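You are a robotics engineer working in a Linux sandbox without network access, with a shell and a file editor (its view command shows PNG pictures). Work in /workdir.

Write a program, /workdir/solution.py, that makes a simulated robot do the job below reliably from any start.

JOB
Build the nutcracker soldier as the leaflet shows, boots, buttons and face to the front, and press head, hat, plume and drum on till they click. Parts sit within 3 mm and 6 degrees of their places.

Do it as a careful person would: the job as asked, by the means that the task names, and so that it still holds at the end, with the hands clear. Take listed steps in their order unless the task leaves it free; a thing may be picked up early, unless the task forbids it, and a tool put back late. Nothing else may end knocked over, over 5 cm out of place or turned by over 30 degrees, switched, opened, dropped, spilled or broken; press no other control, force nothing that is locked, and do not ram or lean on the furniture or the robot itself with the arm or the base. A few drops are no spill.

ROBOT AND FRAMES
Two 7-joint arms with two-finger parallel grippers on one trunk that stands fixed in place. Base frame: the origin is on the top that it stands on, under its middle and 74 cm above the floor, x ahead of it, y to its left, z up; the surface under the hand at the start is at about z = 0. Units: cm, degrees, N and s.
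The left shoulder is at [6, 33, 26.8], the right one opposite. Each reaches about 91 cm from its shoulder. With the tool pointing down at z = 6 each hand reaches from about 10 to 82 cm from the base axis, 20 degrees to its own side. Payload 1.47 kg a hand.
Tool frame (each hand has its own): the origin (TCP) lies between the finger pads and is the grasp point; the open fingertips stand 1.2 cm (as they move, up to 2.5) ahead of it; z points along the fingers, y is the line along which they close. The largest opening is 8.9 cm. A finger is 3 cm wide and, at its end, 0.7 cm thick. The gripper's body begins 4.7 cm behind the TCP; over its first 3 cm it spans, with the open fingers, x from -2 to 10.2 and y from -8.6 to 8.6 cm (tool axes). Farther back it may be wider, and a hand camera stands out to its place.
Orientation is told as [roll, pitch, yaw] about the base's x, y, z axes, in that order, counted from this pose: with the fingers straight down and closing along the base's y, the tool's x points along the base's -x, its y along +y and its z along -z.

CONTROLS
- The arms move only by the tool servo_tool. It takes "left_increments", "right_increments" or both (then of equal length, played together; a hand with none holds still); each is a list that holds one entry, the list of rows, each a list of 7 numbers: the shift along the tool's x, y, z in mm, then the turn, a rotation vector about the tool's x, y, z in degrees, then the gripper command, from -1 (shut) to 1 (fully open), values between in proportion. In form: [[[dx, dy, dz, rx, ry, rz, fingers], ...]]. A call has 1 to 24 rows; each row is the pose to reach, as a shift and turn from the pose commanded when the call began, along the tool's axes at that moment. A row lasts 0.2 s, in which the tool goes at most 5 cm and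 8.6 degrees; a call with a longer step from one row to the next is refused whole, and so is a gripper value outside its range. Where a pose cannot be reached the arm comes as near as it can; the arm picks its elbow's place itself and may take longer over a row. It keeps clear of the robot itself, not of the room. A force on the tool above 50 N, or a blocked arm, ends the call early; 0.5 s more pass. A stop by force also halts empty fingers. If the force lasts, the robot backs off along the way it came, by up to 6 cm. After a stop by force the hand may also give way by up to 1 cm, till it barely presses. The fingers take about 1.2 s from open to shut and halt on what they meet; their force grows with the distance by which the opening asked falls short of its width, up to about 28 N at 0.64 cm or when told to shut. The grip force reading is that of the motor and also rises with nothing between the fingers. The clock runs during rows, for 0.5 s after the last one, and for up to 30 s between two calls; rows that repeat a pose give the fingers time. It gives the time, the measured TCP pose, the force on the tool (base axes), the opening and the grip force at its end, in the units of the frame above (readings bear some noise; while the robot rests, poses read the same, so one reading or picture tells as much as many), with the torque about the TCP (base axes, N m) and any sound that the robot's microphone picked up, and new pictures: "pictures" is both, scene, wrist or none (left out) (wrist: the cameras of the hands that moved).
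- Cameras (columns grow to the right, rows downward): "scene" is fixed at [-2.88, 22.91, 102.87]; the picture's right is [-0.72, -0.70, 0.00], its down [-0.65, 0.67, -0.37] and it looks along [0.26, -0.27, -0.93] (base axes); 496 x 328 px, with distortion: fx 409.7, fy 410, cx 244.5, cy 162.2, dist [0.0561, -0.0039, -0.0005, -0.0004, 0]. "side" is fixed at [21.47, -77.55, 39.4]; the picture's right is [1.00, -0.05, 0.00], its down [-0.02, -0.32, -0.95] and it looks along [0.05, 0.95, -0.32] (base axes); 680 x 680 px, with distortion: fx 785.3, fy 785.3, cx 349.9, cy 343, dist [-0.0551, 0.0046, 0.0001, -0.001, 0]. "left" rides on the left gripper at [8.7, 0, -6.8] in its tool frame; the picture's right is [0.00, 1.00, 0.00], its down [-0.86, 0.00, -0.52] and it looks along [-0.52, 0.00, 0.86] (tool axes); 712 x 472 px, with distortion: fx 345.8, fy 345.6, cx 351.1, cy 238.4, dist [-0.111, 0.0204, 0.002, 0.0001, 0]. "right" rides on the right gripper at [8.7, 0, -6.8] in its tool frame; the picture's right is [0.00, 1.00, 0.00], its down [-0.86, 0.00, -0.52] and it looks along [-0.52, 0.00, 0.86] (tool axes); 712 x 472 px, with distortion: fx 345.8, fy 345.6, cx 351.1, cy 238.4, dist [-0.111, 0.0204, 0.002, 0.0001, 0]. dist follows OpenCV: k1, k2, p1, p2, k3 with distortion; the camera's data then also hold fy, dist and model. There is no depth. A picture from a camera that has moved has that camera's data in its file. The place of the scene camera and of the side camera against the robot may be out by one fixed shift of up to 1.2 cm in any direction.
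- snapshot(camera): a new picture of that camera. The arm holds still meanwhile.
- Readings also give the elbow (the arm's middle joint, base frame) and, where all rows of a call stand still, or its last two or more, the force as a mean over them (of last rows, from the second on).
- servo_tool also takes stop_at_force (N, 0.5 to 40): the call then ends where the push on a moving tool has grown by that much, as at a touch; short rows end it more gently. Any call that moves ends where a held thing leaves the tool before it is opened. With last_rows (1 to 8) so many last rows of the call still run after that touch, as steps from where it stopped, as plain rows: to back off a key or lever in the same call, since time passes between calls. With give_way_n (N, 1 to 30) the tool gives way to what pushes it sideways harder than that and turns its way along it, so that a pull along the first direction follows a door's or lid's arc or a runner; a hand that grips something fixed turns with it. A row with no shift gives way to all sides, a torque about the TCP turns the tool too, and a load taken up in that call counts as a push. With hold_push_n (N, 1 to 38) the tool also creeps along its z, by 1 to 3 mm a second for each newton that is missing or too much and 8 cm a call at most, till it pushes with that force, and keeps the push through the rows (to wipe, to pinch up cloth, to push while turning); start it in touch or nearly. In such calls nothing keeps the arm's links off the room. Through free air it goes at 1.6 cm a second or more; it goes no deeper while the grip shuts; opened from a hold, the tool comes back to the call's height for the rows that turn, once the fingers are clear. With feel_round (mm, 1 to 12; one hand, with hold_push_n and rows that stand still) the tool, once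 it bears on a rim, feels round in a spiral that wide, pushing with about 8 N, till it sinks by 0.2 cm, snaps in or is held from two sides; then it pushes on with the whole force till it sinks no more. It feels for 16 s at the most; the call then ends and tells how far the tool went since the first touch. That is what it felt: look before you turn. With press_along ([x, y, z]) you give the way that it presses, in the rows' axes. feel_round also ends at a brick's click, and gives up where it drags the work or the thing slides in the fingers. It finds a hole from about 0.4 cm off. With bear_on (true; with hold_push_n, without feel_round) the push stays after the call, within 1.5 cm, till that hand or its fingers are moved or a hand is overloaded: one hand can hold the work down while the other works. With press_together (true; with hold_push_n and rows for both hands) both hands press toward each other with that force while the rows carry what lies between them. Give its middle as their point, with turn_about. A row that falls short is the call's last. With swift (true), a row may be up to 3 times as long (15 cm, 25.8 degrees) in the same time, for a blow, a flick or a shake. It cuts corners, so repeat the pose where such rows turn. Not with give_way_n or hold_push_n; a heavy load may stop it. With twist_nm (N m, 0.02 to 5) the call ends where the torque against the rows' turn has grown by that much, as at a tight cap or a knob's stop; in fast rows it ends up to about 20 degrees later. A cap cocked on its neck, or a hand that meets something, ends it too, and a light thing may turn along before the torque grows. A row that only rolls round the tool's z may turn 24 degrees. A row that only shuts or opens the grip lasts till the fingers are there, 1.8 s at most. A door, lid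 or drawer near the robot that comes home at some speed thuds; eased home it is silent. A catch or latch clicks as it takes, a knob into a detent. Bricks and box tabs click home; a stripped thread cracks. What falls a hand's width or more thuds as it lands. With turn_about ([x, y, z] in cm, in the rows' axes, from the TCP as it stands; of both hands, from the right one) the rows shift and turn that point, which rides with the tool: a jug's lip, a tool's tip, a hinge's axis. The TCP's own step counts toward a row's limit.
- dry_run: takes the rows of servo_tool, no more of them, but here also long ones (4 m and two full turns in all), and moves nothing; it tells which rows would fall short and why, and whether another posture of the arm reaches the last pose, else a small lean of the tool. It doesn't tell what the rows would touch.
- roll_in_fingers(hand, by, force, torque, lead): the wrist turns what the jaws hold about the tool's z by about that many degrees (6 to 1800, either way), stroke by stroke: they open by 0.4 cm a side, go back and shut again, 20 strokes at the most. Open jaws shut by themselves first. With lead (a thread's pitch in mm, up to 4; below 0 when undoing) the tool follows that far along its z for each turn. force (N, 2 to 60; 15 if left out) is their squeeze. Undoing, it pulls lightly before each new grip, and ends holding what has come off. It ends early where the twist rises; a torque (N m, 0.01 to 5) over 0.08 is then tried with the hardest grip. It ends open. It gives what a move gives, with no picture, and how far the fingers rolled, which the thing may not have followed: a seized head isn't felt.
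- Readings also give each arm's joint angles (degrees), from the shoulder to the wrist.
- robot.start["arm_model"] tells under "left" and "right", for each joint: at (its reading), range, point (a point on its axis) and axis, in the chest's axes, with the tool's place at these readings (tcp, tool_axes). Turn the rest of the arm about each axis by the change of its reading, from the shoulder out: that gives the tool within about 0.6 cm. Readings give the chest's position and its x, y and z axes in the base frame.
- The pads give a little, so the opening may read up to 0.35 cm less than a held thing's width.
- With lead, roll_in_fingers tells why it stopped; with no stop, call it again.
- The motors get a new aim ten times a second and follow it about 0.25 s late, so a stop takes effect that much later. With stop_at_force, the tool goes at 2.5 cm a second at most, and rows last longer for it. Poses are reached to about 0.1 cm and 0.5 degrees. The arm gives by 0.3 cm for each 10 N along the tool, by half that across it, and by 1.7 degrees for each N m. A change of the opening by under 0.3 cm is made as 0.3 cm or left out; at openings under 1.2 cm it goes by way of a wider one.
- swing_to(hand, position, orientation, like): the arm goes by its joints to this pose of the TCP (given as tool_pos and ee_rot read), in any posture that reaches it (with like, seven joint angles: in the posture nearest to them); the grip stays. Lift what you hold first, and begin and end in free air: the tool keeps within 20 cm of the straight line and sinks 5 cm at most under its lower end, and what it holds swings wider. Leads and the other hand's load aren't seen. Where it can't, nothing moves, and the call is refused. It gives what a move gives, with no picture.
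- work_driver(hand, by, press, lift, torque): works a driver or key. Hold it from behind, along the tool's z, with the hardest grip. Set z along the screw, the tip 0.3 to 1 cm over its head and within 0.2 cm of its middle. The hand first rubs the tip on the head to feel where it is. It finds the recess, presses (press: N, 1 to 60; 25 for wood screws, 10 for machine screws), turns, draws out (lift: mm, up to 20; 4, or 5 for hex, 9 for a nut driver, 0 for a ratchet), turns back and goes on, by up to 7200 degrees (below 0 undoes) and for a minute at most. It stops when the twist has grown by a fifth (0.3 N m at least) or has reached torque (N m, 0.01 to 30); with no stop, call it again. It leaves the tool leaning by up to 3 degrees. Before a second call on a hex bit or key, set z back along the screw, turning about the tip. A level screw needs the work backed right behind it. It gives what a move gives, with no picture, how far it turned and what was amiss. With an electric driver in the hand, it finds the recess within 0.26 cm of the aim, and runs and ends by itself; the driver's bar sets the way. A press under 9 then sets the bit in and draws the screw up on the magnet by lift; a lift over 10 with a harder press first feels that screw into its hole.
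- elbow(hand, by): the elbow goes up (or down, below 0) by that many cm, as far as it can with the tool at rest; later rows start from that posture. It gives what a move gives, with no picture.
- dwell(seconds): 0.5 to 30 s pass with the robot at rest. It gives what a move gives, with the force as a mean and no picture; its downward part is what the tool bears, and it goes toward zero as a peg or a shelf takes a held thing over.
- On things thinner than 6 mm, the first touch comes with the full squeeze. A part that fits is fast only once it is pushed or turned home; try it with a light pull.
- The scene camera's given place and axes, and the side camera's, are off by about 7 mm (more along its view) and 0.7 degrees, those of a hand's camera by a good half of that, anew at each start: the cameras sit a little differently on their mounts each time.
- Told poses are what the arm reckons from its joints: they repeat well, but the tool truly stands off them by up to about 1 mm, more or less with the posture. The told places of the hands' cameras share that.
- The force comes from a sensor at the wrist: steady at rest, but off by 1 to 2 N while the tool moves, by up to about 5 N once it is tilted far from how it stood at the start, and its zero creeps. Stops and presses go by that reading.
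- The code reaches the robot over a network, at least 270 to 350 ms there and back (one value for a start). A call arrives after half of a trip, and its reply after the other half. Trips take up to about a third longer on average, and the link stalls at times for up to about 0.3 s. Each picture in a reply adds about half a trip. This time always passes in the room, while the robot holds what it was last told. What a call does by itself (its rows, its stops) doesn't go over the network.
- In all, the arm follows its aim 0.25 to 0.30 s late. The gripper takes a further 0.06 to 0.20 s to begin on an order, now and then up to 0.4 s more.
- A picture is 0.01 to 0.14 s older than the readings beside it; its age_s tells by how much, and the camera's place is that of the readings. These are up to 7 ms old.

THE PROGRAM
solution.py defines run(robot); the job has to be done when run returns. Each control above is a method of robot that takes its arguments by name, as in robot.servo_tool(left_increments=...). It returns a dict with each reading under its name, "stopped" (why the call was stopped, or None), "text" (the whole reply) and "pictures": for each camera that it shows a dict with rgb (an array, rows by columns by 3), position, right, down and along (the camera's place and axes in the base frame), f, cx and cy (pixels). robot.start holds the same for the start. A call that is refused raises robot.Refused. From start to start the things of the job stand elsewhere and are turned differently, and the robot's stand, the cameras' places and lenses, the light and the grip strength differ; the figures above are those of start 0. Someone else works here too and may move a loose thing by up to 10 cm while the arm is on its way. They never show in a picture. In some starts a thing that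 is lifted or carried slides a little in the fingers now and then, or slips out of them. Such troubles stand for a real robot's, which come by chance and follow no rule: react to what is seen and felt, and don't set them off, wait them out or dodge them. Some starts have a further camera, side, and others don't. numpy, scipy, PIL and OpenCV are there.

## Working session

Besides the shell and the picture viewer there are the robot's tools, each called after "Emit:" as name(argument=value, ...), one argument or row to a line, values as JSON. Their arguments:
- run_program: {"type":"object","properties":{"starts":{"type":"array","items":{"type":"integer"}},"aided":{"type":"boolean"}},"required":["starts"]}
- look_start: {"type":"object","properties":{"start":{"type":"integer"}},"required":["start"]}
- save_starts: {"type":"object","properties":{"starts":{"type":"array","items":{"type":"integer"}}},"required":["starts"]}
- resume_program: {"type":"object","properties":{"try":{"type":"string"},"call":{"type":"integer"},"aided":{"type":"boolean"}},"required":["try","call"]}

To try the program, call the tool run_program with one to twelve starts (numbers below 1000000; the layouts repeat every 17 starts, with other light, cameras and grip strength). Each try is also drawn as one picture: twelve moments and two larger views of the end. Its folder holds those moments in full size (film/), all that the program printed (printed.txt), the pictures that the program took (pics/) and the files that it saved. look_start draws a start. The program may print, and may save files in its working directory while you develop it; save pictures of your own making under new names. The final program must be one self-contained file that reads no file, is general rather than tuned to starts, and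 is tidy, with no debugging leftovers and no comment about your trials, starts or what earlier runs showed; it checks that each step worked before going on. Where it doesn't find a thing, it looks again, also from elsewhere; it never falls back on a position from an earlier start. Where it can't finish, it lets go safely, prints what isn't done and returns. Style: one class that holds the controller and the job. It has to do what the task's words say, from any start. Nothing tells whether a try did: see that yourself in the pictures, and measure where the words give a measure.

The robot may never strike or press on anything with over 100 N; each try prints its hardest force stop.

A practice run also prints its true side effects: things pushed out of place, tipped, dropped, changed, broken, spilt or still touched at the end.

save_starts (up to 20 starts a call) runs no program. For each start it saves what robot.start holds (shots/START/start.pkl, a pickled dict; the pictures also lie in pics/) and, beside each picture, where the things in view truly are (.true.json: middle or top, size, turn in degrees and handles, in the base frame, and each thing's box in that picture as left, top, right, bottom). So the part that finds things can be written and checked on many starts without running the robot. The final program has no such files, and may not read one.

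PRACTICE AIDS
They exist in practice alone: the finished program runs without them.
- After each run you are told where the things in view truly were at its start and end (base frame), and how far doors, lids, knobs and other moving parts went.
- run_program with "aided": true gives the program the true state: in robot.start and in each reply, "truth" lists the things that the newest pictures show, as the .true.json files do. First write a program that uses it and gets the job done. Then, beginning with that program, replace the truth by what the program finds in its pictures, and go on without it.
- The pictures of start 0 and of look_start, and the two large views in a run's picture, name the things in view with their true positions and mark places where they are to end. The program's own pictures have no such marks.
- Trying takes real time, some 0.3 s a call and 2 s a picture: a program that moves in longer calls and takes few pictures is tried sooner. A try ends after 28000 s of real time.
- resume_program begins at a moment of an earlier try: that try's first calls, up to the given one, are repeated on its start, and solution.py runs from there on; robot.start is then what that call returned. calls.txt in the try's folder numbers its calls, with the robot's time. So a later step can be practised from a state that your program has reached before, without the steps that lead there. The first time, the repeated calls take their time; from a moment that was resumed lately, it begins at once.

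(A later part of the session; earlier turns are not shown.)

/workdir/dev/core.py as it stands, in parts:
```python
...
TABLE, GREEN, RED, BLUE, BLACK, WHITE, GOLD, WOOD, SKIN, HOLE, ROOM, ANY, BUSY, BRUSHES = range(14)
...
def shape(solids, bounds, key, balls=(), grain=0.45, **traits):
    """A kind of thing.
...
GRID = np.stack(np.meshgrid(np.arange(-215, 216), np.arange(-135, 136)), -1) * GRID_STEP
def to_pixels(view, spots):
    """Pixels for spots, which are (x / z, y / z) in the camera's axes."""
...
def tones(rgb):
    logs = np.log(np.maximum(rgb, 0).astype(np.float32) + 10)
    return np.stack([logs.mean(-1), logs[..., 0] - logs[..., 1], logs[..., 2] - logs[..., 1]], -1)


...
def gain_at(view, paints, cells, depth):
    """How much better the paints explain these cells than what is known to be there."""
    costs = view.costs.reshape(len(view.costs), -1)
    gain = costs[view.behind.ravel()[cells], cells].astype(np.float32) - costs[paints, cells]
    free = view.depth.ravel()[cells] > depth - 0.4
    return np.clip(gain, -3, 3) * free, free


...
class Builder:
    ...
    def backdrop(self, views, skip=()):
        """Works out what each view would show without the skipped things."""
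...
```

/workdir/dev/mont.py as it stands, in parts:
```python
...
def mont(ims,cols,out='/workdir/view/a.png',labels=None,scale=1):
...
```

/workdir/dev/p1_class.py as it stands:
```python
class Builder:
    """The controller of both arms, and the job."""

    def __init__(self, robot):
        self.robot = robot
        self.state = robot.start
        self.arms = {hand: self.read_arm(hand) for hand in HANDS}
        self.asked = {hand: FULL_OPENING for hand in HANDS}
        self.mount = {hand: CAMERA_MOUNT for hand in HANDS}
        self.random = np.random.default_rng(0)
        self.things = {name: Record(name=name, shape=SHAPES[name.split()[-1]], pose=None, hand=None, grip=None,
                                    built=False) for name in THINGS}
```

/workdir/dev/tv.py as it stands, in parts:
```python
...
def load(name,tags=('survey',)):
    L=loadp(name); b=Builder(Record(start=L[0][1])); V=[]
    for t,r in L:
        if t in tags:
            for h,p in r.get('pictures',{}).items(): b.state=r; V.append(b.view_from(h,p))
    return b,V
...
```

```bash
cd /workdir/dev; cat > t6.py <<'E'
from tv import *
ims=[]
for n,k in (('006_start3',0),('006_start3',1),('006_start8',4),('006_start12',6)):
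    b,V=load(n); v=V[k]; b.backdrop([v]); px=to_pixels(v,GRID); ims.append(cv2.remap(v.rgb,px,None,1))
    cells=np.arange(GRID.size//2).reshape(GRID.shape[:2])
    for p in (BUSY,BLACK,SKIN):
        g,f=gain_at(v,p,cells,v.depth*0+25); im=np.stack([g.clip(0,3)*85,(v.behind==TABLE)*40+f*30,(-g).clip(0,3)*85],-1).astype('u1'); ims.append(im)
    t=tones(cv2.remap(cv2.GaussianBlur(v.rgb,(0,0),.7),px,None,1)); s=ndimage.gaussian_filter(ndimage.gaussian_gradient_magnitude(t[...,0],1.0),1.5); print(np.percentile(s[(v.behind==TABLE)&(v.depth>20)],[10,25,50,75,90]))
mont(ims,4)
E
python t6.py
```

```text
[0.00350735 0.00451897 0.00672462 0.02203798 0.07885395]
[0.00370979 0.00493601 0.00807192 0.02301013 0.07708492]
[0.00345101 0.00471548 0.00766216 0.02352911 0.07711178]
[0.00254176 0.00351815 0.00596141 0.01762366 0.05025268]
```

View /workdir/view/a.png

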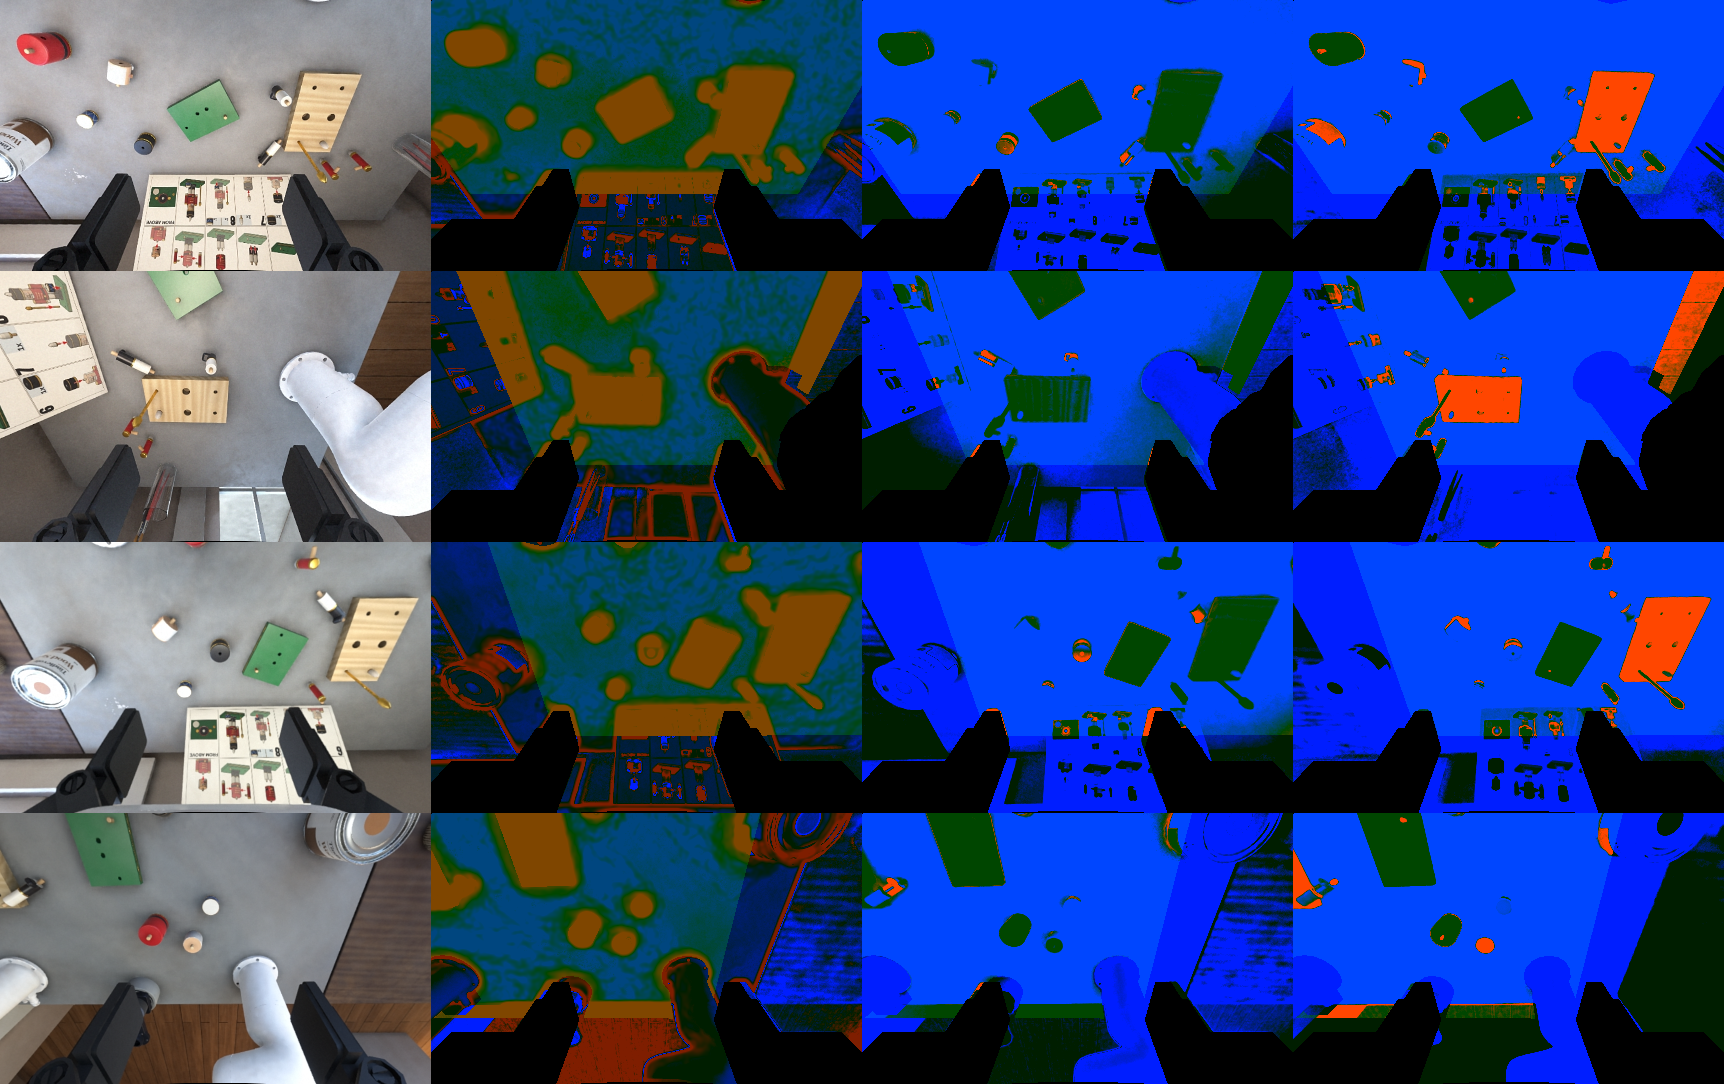

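```bash
cd /workdir/dev; ls -la; cat mk.sh; cat p0_head.py
```

```text
total 292064
drwxr-xr-x 3 agent agent     4096 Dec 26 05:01 .
drwxr-xr-x 8 agent agent     4096 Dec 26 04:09 ..
drwxr-xr-x 2 agent agent     4096 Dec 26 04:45 __pycache__
-rw-r--r-- 1 agent agent  6812992 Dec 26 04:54 cols.npy
-rw-r--r-- 1 agent agent    60341 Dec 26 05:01 core.py
-rw-r--r-- 1 agent agent     6807 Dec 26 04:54 dims.py
-rw-r--r-- 1 agent agent     2587 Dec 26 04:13 ex.py
-rw-r--r-- 1 agent agent 76970209 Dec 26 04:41 fit2.pkl
-rw-r--r-- 1 agent agent 76691806 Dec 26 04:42 fit3.pkl
-rw-r--r-- 1 agent agent 69132043 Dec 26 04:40 fit_cam.pkl
-rw-r--r-- 1 agent agent 69228819 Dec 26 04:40 fit_tool.pkl
-rw-r--r-- 1 agent agent      122 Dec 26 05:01 mk.sh
-rw-r--r-- 1 agent agent     2093 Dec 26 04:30 mont.py
-rw-r--r-- 1 agent agent    12092 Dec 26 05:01 p0_head.py
-rw-r--r-- 1 agent agent    16496 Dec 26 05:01 p0b_shapes.py
-rw-r--r-- 1 agent agent      574 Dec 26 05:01 p1_class.py
-rw-r--r-- 1 agent agent    18845 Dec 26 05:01 p2_motion.py
-rw-r--r-- 1 agent agent    12334 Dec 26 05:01 p3_vision.py
-rw-r--r-- 1 agent agent     4046 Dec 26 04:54 shapes0.py
-rw-r--r-- 1 agent agent     1745 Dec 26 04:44 survey.py
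-rw-r--r-- 1 agent agent      957 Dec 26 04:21 t1.py
-rw-r--r-- 1 agent agent      258 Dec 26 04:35 t2.py
-rw-r--r-- 1 agent agent      976 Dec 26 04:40 t3.py
-rw-r--r-- 1 agent agent      990 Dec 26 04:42 t4.py
-rw-r--r-- 1 agent agent     2493 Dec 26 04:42 t5.py
-rw-r--r-- 1 agent agent      686 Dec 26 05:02 t6.py
-rw-r--r-- 1 agent agent     1239 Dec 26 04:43 t7.py
-rw-r--r-- 1 agent agent     2234 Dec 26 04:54 t8.py
-rw-r--r-- 1 agent agent     1290 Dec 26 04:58 t9.py
-rw-r--r-- 1 agent agent     3319 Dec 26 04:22 tour.py
-rw-r--r-- 1 agent agent      557 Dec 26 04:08 truth.py
-rw-r--r-- 1 agent agent     2373 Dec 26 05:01 tv.py
-rw-r--r-- 1 agent agent     3919 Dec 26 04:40 vis0.py
cd /workdir/dev; cat p0_head.py p0b_shapes.py p1_class.py p2_motion.py p3_vision.py $(ls p4_job.py 2>/dev/null) > core.py
"""Builds the nutcracker soldier with two arms.

Lengths are in cm and angles in degrees. Poses are 4 x 4 matrices in the base frame. In a
part's own frame z runs up its axis from its lowest point and its front faces -y.
"""
from itertools import product
from types import SimpleNamespace as Record

import cv2
import numpy as np
from scipy import ndimage
from scipy.spatial import ConvexHull
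from scipy.spatial.distance import cdist
from scipy.spatial.transform import Rotation

HANDS = ("left", "right")
OTHER = {"left": "right", "right": "left"}
X, Y, Z = np.eye(3)
TOOL_DOWN = np.diag([-1.0, 1.0, -1.0, 1.0])
FULL_OPENING = 8.9
TRAVEL_FLOOR = 30.0  # a hand and its load swing above this height
HAND_MARGIN = 0.7    # room wanted round the body of a hand
ARM_MARGIN = 1.5     # room wanted round the links of an arm
TABLE_MIDDLE, TABLE_HALF = np.array([25.0, 10.0]), np.array([38.0, 53.0])

# Paints. ROOM is any dull colour, ANY is any colour at all, and the last two are patterns.
TABLE, GREEN, RED, BLUE, BLACK, WHITE, GOLD, WOOD, SKIN, HOLE, ROOM, ANY, BUSY, BRUSHES = range(14)

# A paint's colour as logarithms against the table's: lightness, red/green and blue/green.
# Then its spread in lightness, in depth of colour and in hue.
COLOURS = np.array([[-0.03, 0.002, -0.003, 0.20, 0.04, 0.025], [-0.38, -0.45, -0.30, 0.32, 0.17, 0.05],
                    [-0.60, 0.95, 0.04, 0.34, 0.25, 0.07], [-0.65, -0.21, 0.31, 0.27, 0.16, 0.06],
                    [-0.95, 0.00, 0.035, 0.34, 0.07, 0.05], [0.33, 0.012, -0.03, 0.27, 0.045, 0.03],
                    [-0.40, 0.22, -0.68, 0.38, 0.19, 0.06], [0.10, 0.13, -0.23, 0.32, 0.05, 0.035],
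                    [0.00, 0.19, -0.20, 0.36, 0.07, 0.045], [-1.20, 0.00, -0.01, 0.30, 0.30, 0.30]])


# ---------------------------------------------------------------------------- geometry

def shift(x=0.0, y=0.0, z=0.0):
    pose = np.eye(4)
    pose[:3, 3] = x, y, z
    return pose


def turn(axis, degrees):
    pose = np.eye(4)
    pose[:3, :3] = cv2.Rodrigues(np.asarray(axis, float) * np.radians(degrees))[0]
    return pose


def frame(x_axis, y_axis, z_axis, origin):
    pose = np.eye(4)
    pose[:3] = np.column_stack([x_axis, y_axis, z_axis, origin])
    return pose


def inverse(pose):
    return np.linalg.inv(pose)


def unit(v):
    v = np.asarray(v, float)
    return v / np.maximum(np.linalg.norm(v, axis=-1, keepdims=True), 1e-9)


def transform(pose, points):
    """Points (..., n, 3) taken through poses (..., 4, 4)."""
    points = np.asarray(points, float)
    if points.ndim == 1:
        return pose[..., :3, :3] @ points + pose[..., :3, 3]
    return points @ np.swapaxes(pose[..., :3, :3], -1, -2) + pose[..., None, :3, 3]


def rotation_vector(pose):
    """The turn of poses (..., 4, 4) as rotation vectors in degrees."""
    flat = Rotation.from_matrix(pose[..., :3, :3].reshape(-1, 3, 3)).as_rotvec(degrees=True)
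    return flat.reshape(pose.shape[:-2] + (3,))


def gap(a, b):
    """Distance and angle between poses."""
    step = inverse(a) @ b
    return (np.linalg.norm(step[..., :3, 3], axis=-1),
            np.linalg.norm(rotation_vector(step), axis=-1))


def angle_between(u, v):
    return np.degrees(np.arccos(np.clip(np.sum(unit(u) * unit(v), -1), -1, 1)))


def wrap(degrees):
    return (degrees + 180.0) % 360.0 - 180.0


def densify(path, length, angle):
    """Waypoints (..., k, 4, 4) with poses put in between, at most so far apart."""
    path = np.asarray(path)
    poses = [path[..., 0, :, :]]
    for k in range(path.shape[-3] - 1):
        a, b = path[..., k, :, :], path[..., k + 1, :, :]
        step = inverse(a) @ b
        spin = rotation_vector(step)
        count = int(np.ceil(max(np.linalg.norm(step[..., :3, 3], axis=-1).max() / length,
                                np.linalg.norm(spin, axis=-1).max() / angle, 1e-3)))
        for share in np.arange(1, count + 1) / count:
            part = np.broadcast_to(np.eye(4), step.shape).copy()
            part[..., :3, 3] = share * step[..., :3, 3]
            part[..., :3, :3] = Rotation.from_rotvec(
                share * spin.reshape(-1, 3), degrees=True).as_matrix().reshape(part[..., :3, :3].shape)
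            poses.append(a @ part)
    return np.stack(poses, axis=-3)


# ----------------------------------------------------------------------- convex solids

def solid(points, paint):
    """The convex hull of the points, with its planes, edges and triangles."""
    points = np.asarray(points, float)
    hull = ConvexHull(points)
    planes = hull.equations
    face, corner = np.nonzero(hull.neighbors > np.arange(len(planes))[:, None])
    sides = np.stack([planes[face], planes[hull.neighbors[face, corner]]], 1)
    ends = hull.simplices[face[:, None], (corner[:, None] + [1, 2]) % 3]
    bend = angle_between(sides[:, 0, :3], sides[:, 1, :3])
    centre = (points.min(0) + points.max(0)) / 2
    return Record(pose=np.eye(4), paint=paint, points=points, centre=centre,
                  reach=np.linalg.norm(points - centre, axis=1).max(),
                  planes=np.unique(planes.round(5), axis=0).astype(np.float32),
                  ends=points[ends[bend > 0.5]], sides=sides[bend > 0.5], sharp=bend[bend > 0.5] > 55,
                  triangles=points[hull.simplices], normals=planes[:, :3])


def lathe(profile, paint=ROOM, at=np.eye(4), arc=None, sides=28):
    """A profile of (radius, z) turned about the z axis; an arc is counted from the front."""
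    if arc is None:
        angles = np.arange(sides) * 2 * np.pi / sides
    else:
        angles = np.radians(np.linspace(*arc, 3 + int((arc[1] - arc[0]) / 12)))
    swell = 2 / (1 + np.cos((angles[1] - angles[0]) / 2))
    return solid(transform(at, [(swell * radius * np.sin(angle), -swell * radius * np.cos(angle), z)
                                for radius, z in profile for angle in angles]), paint)


def rod(z0, z1, radius, paint=ROOM, at=np.eye(4), arc=None, sides=28):
    return lathe([(radius, z0), (radius, z1)], paint, at, arc, sides)


def block(xs, ys, zs, paint=ROOM, at=np.eye(4), rounding=0.0):
    spans = np.array([xs, ys, zs], float)
    signs = np.array(list(product((-1, 1), repeat=3)))
    corners = spans.mean(1) + signs * ((spans[:, 1] - spans[:, 0]) / 2 - rounding)
    outward = unit(list(product((0, 1), repeat=3))[1:]) * 1.04 if rounding else np.zeros((1, 3))
    return solid(transform(at, (corners[:, None] + rounding * signs[:, None] * outward).reshape(-1, 3)), paint)


def placed(solids, pose):
    return [Record(**{**vars(one), "pose": pose @ one.pose}) for one in solids]


def distance_to(solids, points, horizon=12.0):
    """Signed distance from points (..., 3) to the nearest solid, cut off at the horizon."""
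    flat = points.reshape(-1, 3)
    nearest = np.full(len(flat), horizon)
    if solids:
        centres = np.array([transform(one.pose, one.centre) for one in solids])
        for one, away in zip(solids, cdist(centres, flat)):
            near = np.flatnonzero(away - one.reach < nearest)
            local = (flat[near] - one.pose[:3, 3]) @ one.pose[:3, :3]
            signed = (one.planes[:, :3] @ local.T + one.planes[:, 3:]).max(0)
            nearest[near] = np.minimum(nearest[near], np.maximum(signed, away[near] - one.reach))
    return nearest.reshape(points.shape[:-1])


def cast(solids, camera, spots):
    """Depth, paint and surface normal (camera axes) of what is seen at the spots (n, 2)."""
    rays = np.column_stack([spots, np.ones(len(spots))]).astype(np.float32)
    lengths = np.linalg.norm(rays, axis=1)
    rise = rays @ camera[2, :3]
    depth = -camera[2, 3] / np.minimum(rise, -1e-3)
    on_table = np.abs(transform(camera, rays * depth[:, None])[:, :2] - TABLE_MIDDLE) < TABLE_HALF
    paint = np.where(on_table.all(1), TABLE, ROOM)
    normal = np.tile(camera[2, :3], (len(rays), 1))
    into_camera = inverse(camera)
    for one in solids:
        pose = into_camera @ one.pose
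        centre = transform(pose, one.centre)
        near = np.flatnonzero(np.maximum(rays @ centre / lengths, 0) ** 2 > centre @ centre - one.reach ** 2)
        if not len(near):
            continue
        facing = (one.planes[:, :3] @ pose[:3, :3].T).astype(np.float32)
        offset = one.planes[:, 3] - facing @ pose[:3, 3].astype(np.float32)
        nearness = (facing / -np.where(np.abs(offset) < 1e-5, 1e-5, offset)[:, None]) @ rays[near].T
        front = offset > 0
        if not front.any() or front.all():
            continue
        enter = nearness[front].min(0)
        hit = (enter > nearness[~front].max(0)) & (enter * depth[near] > 1)
        depth[near[hit]], paint[near[hit]] = 1 / enter[hit], one.paint
        normal[near[hit]] = facing[front][nearness[front][:, hit].argmin(0)]
    return depth, paint, normal


def outline(one, eye, spacing):
    """Points along a solid's sharp edges and its silhouette from the eye, with their directions."""
    facing = one.sides @ np.append(transform(inverse(one.pose), eye), 1) > 0
    ends = one.ends[(facing[:, 0] != facing[:, 1]) | (facing.all(1) & one.sharp)]
    lengths = np.linalg.norm(ends[:, 1] - ends[:, 0], axis=1)
    stations = np.arange(spacing / 2, lengths.sum(), spacing)
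    edge = np.searchsorted(np.cumsum(lengths), stations)
    along = unit(ends[edge, 1] - ends[edge, 0])
    points = ends[edge, 1] - (np.cumsum(lengths)[edge] - stations)[:, None] * along
    return transform(one.pose, points), along @ one.pose[:3, :3].T


# ------------------------------------------------------------------- the robot's shape

CAMERA_MOUNT = shift(8.7, 0, -6.8) @ turn(Y, -31.1) @ turn(Z, 90)

# The camera post between the arms, and the feet of the arms.
STAND = [rod(0, 8.6, 5.4, sides=16), block((-12.6, 7.9), (-2.8, 2.8), (8.4, 11.2)),
         rod(0, 90, 2.1, at=shift(-0.3, 0, 10.5) @ turn(Y, -15.0), sides=12)]
STAND += [one for y in (33, -33) for one in placed(
    [rod(0, 1.2, 6.5, sides=16), rod(0, 24, 5.0, sides=16), block((-10, 0), (-3, 3), (0, 6))], shift(6, y))]
LINK = block((-5, 5), (-5, 5), (-5, 5), rounding=3.5)


def fingertip(opening):
    """How far the fingertips stand ahead of the TCP: the fingers ride on swinging links."""
    return np.sqrt(5.47 ** 2 - (opening / 2 - 0.95) ** 2) - 3.0


def hand_balls(opening):
    """Balls (x, y, z, radius) in the tool frame that cover a hand and the room it needs."""
    tip, half = fingertip(opening), opening / 2
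    knuckle = np.array([half + 1.1, tip - 4.1])
    corner = np.array([np.interp(opening, [0, 4.5, 8.9], [4.4, 6.3, 7.7]),
                       np.interp(opening, [0, 4.5, 8.9], [-4.1, -4.8, -6.5])])
    finger = [(x, half + 0.33, tip - back, 0.36)
              for x in (-1.25, -0.42, 0.42, 1.25) for back in (0.33, 1.0, 1.8, 2.6, 3.4)]
    finger += [(x, half + 0.8, tip - back, 0.65) for x in (-0.35, 0.35) for back in (1.5, 2.3, 3.1)]
    finger += [(x, knuckle[0] - 0.2, knuckle[1] - back, 0.85) for x in (-0.8, 0.8) for back in (0, 1.3)]
    finger += [(0, *(knuckle + share * (corner - knuckle)), 1.2) for share in (0.33, 0.66, 1.0)]
    body = [(x, y, -5.9, 1.3) for x in (-1.0, 0.4, 1.8) for y in (0.7, 2.2, 3.7)]
    body += [(0.3, 2.5, -8.0, 3.0), (0.2, 1.6, -11.0, 3.7), (0, 0.8, -14.0, 4.1),
             (0, 0.9, -17.0, 4.3), (-4.3, 0.7, -9.2, 1.9), (-4.3, 0.7, -10.8, 1.9),
             (9.5, 0, -8.0, 2.3), (7.2, 0, -9.9, 1.0), (5.3, 0, -11.0, 1.0)]
    side = np.vstack([finger, np.array(body) + [0, 0, 0, HAND_MARGIN]])
    return np.vstack([side, (side * [1, -1, 1, 1])[side[:, 1] > 0]])


def hand_solids(opening):
    """What a hand hides from a camera, in the tool frame."""
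    tip, half = fingertip(opening), opening / 2
    solids = [block((-2.3, 3.1), (-5.2, 5.2), (-22, -4.5)), block((3, 11.4), (-2, 2), (-12, -9.5))]
    for side in (-1, 1):
        solids.append(block((-1.6, 1.6), sorted(side * np.array([half - 0.1, half + 0.8])), (tip - 4, tip + 0.1)))
        solids.append(block((-1.1, 1.1), sorted(side * np.array([half, half + 1.5])), (tip - 4, tip - 0.7)))
        solids.append(block((-1.7, 1.7), sorted(side * np.array([half, half + 3.6])), (-6, tip - 3.1)))
    return solids
```

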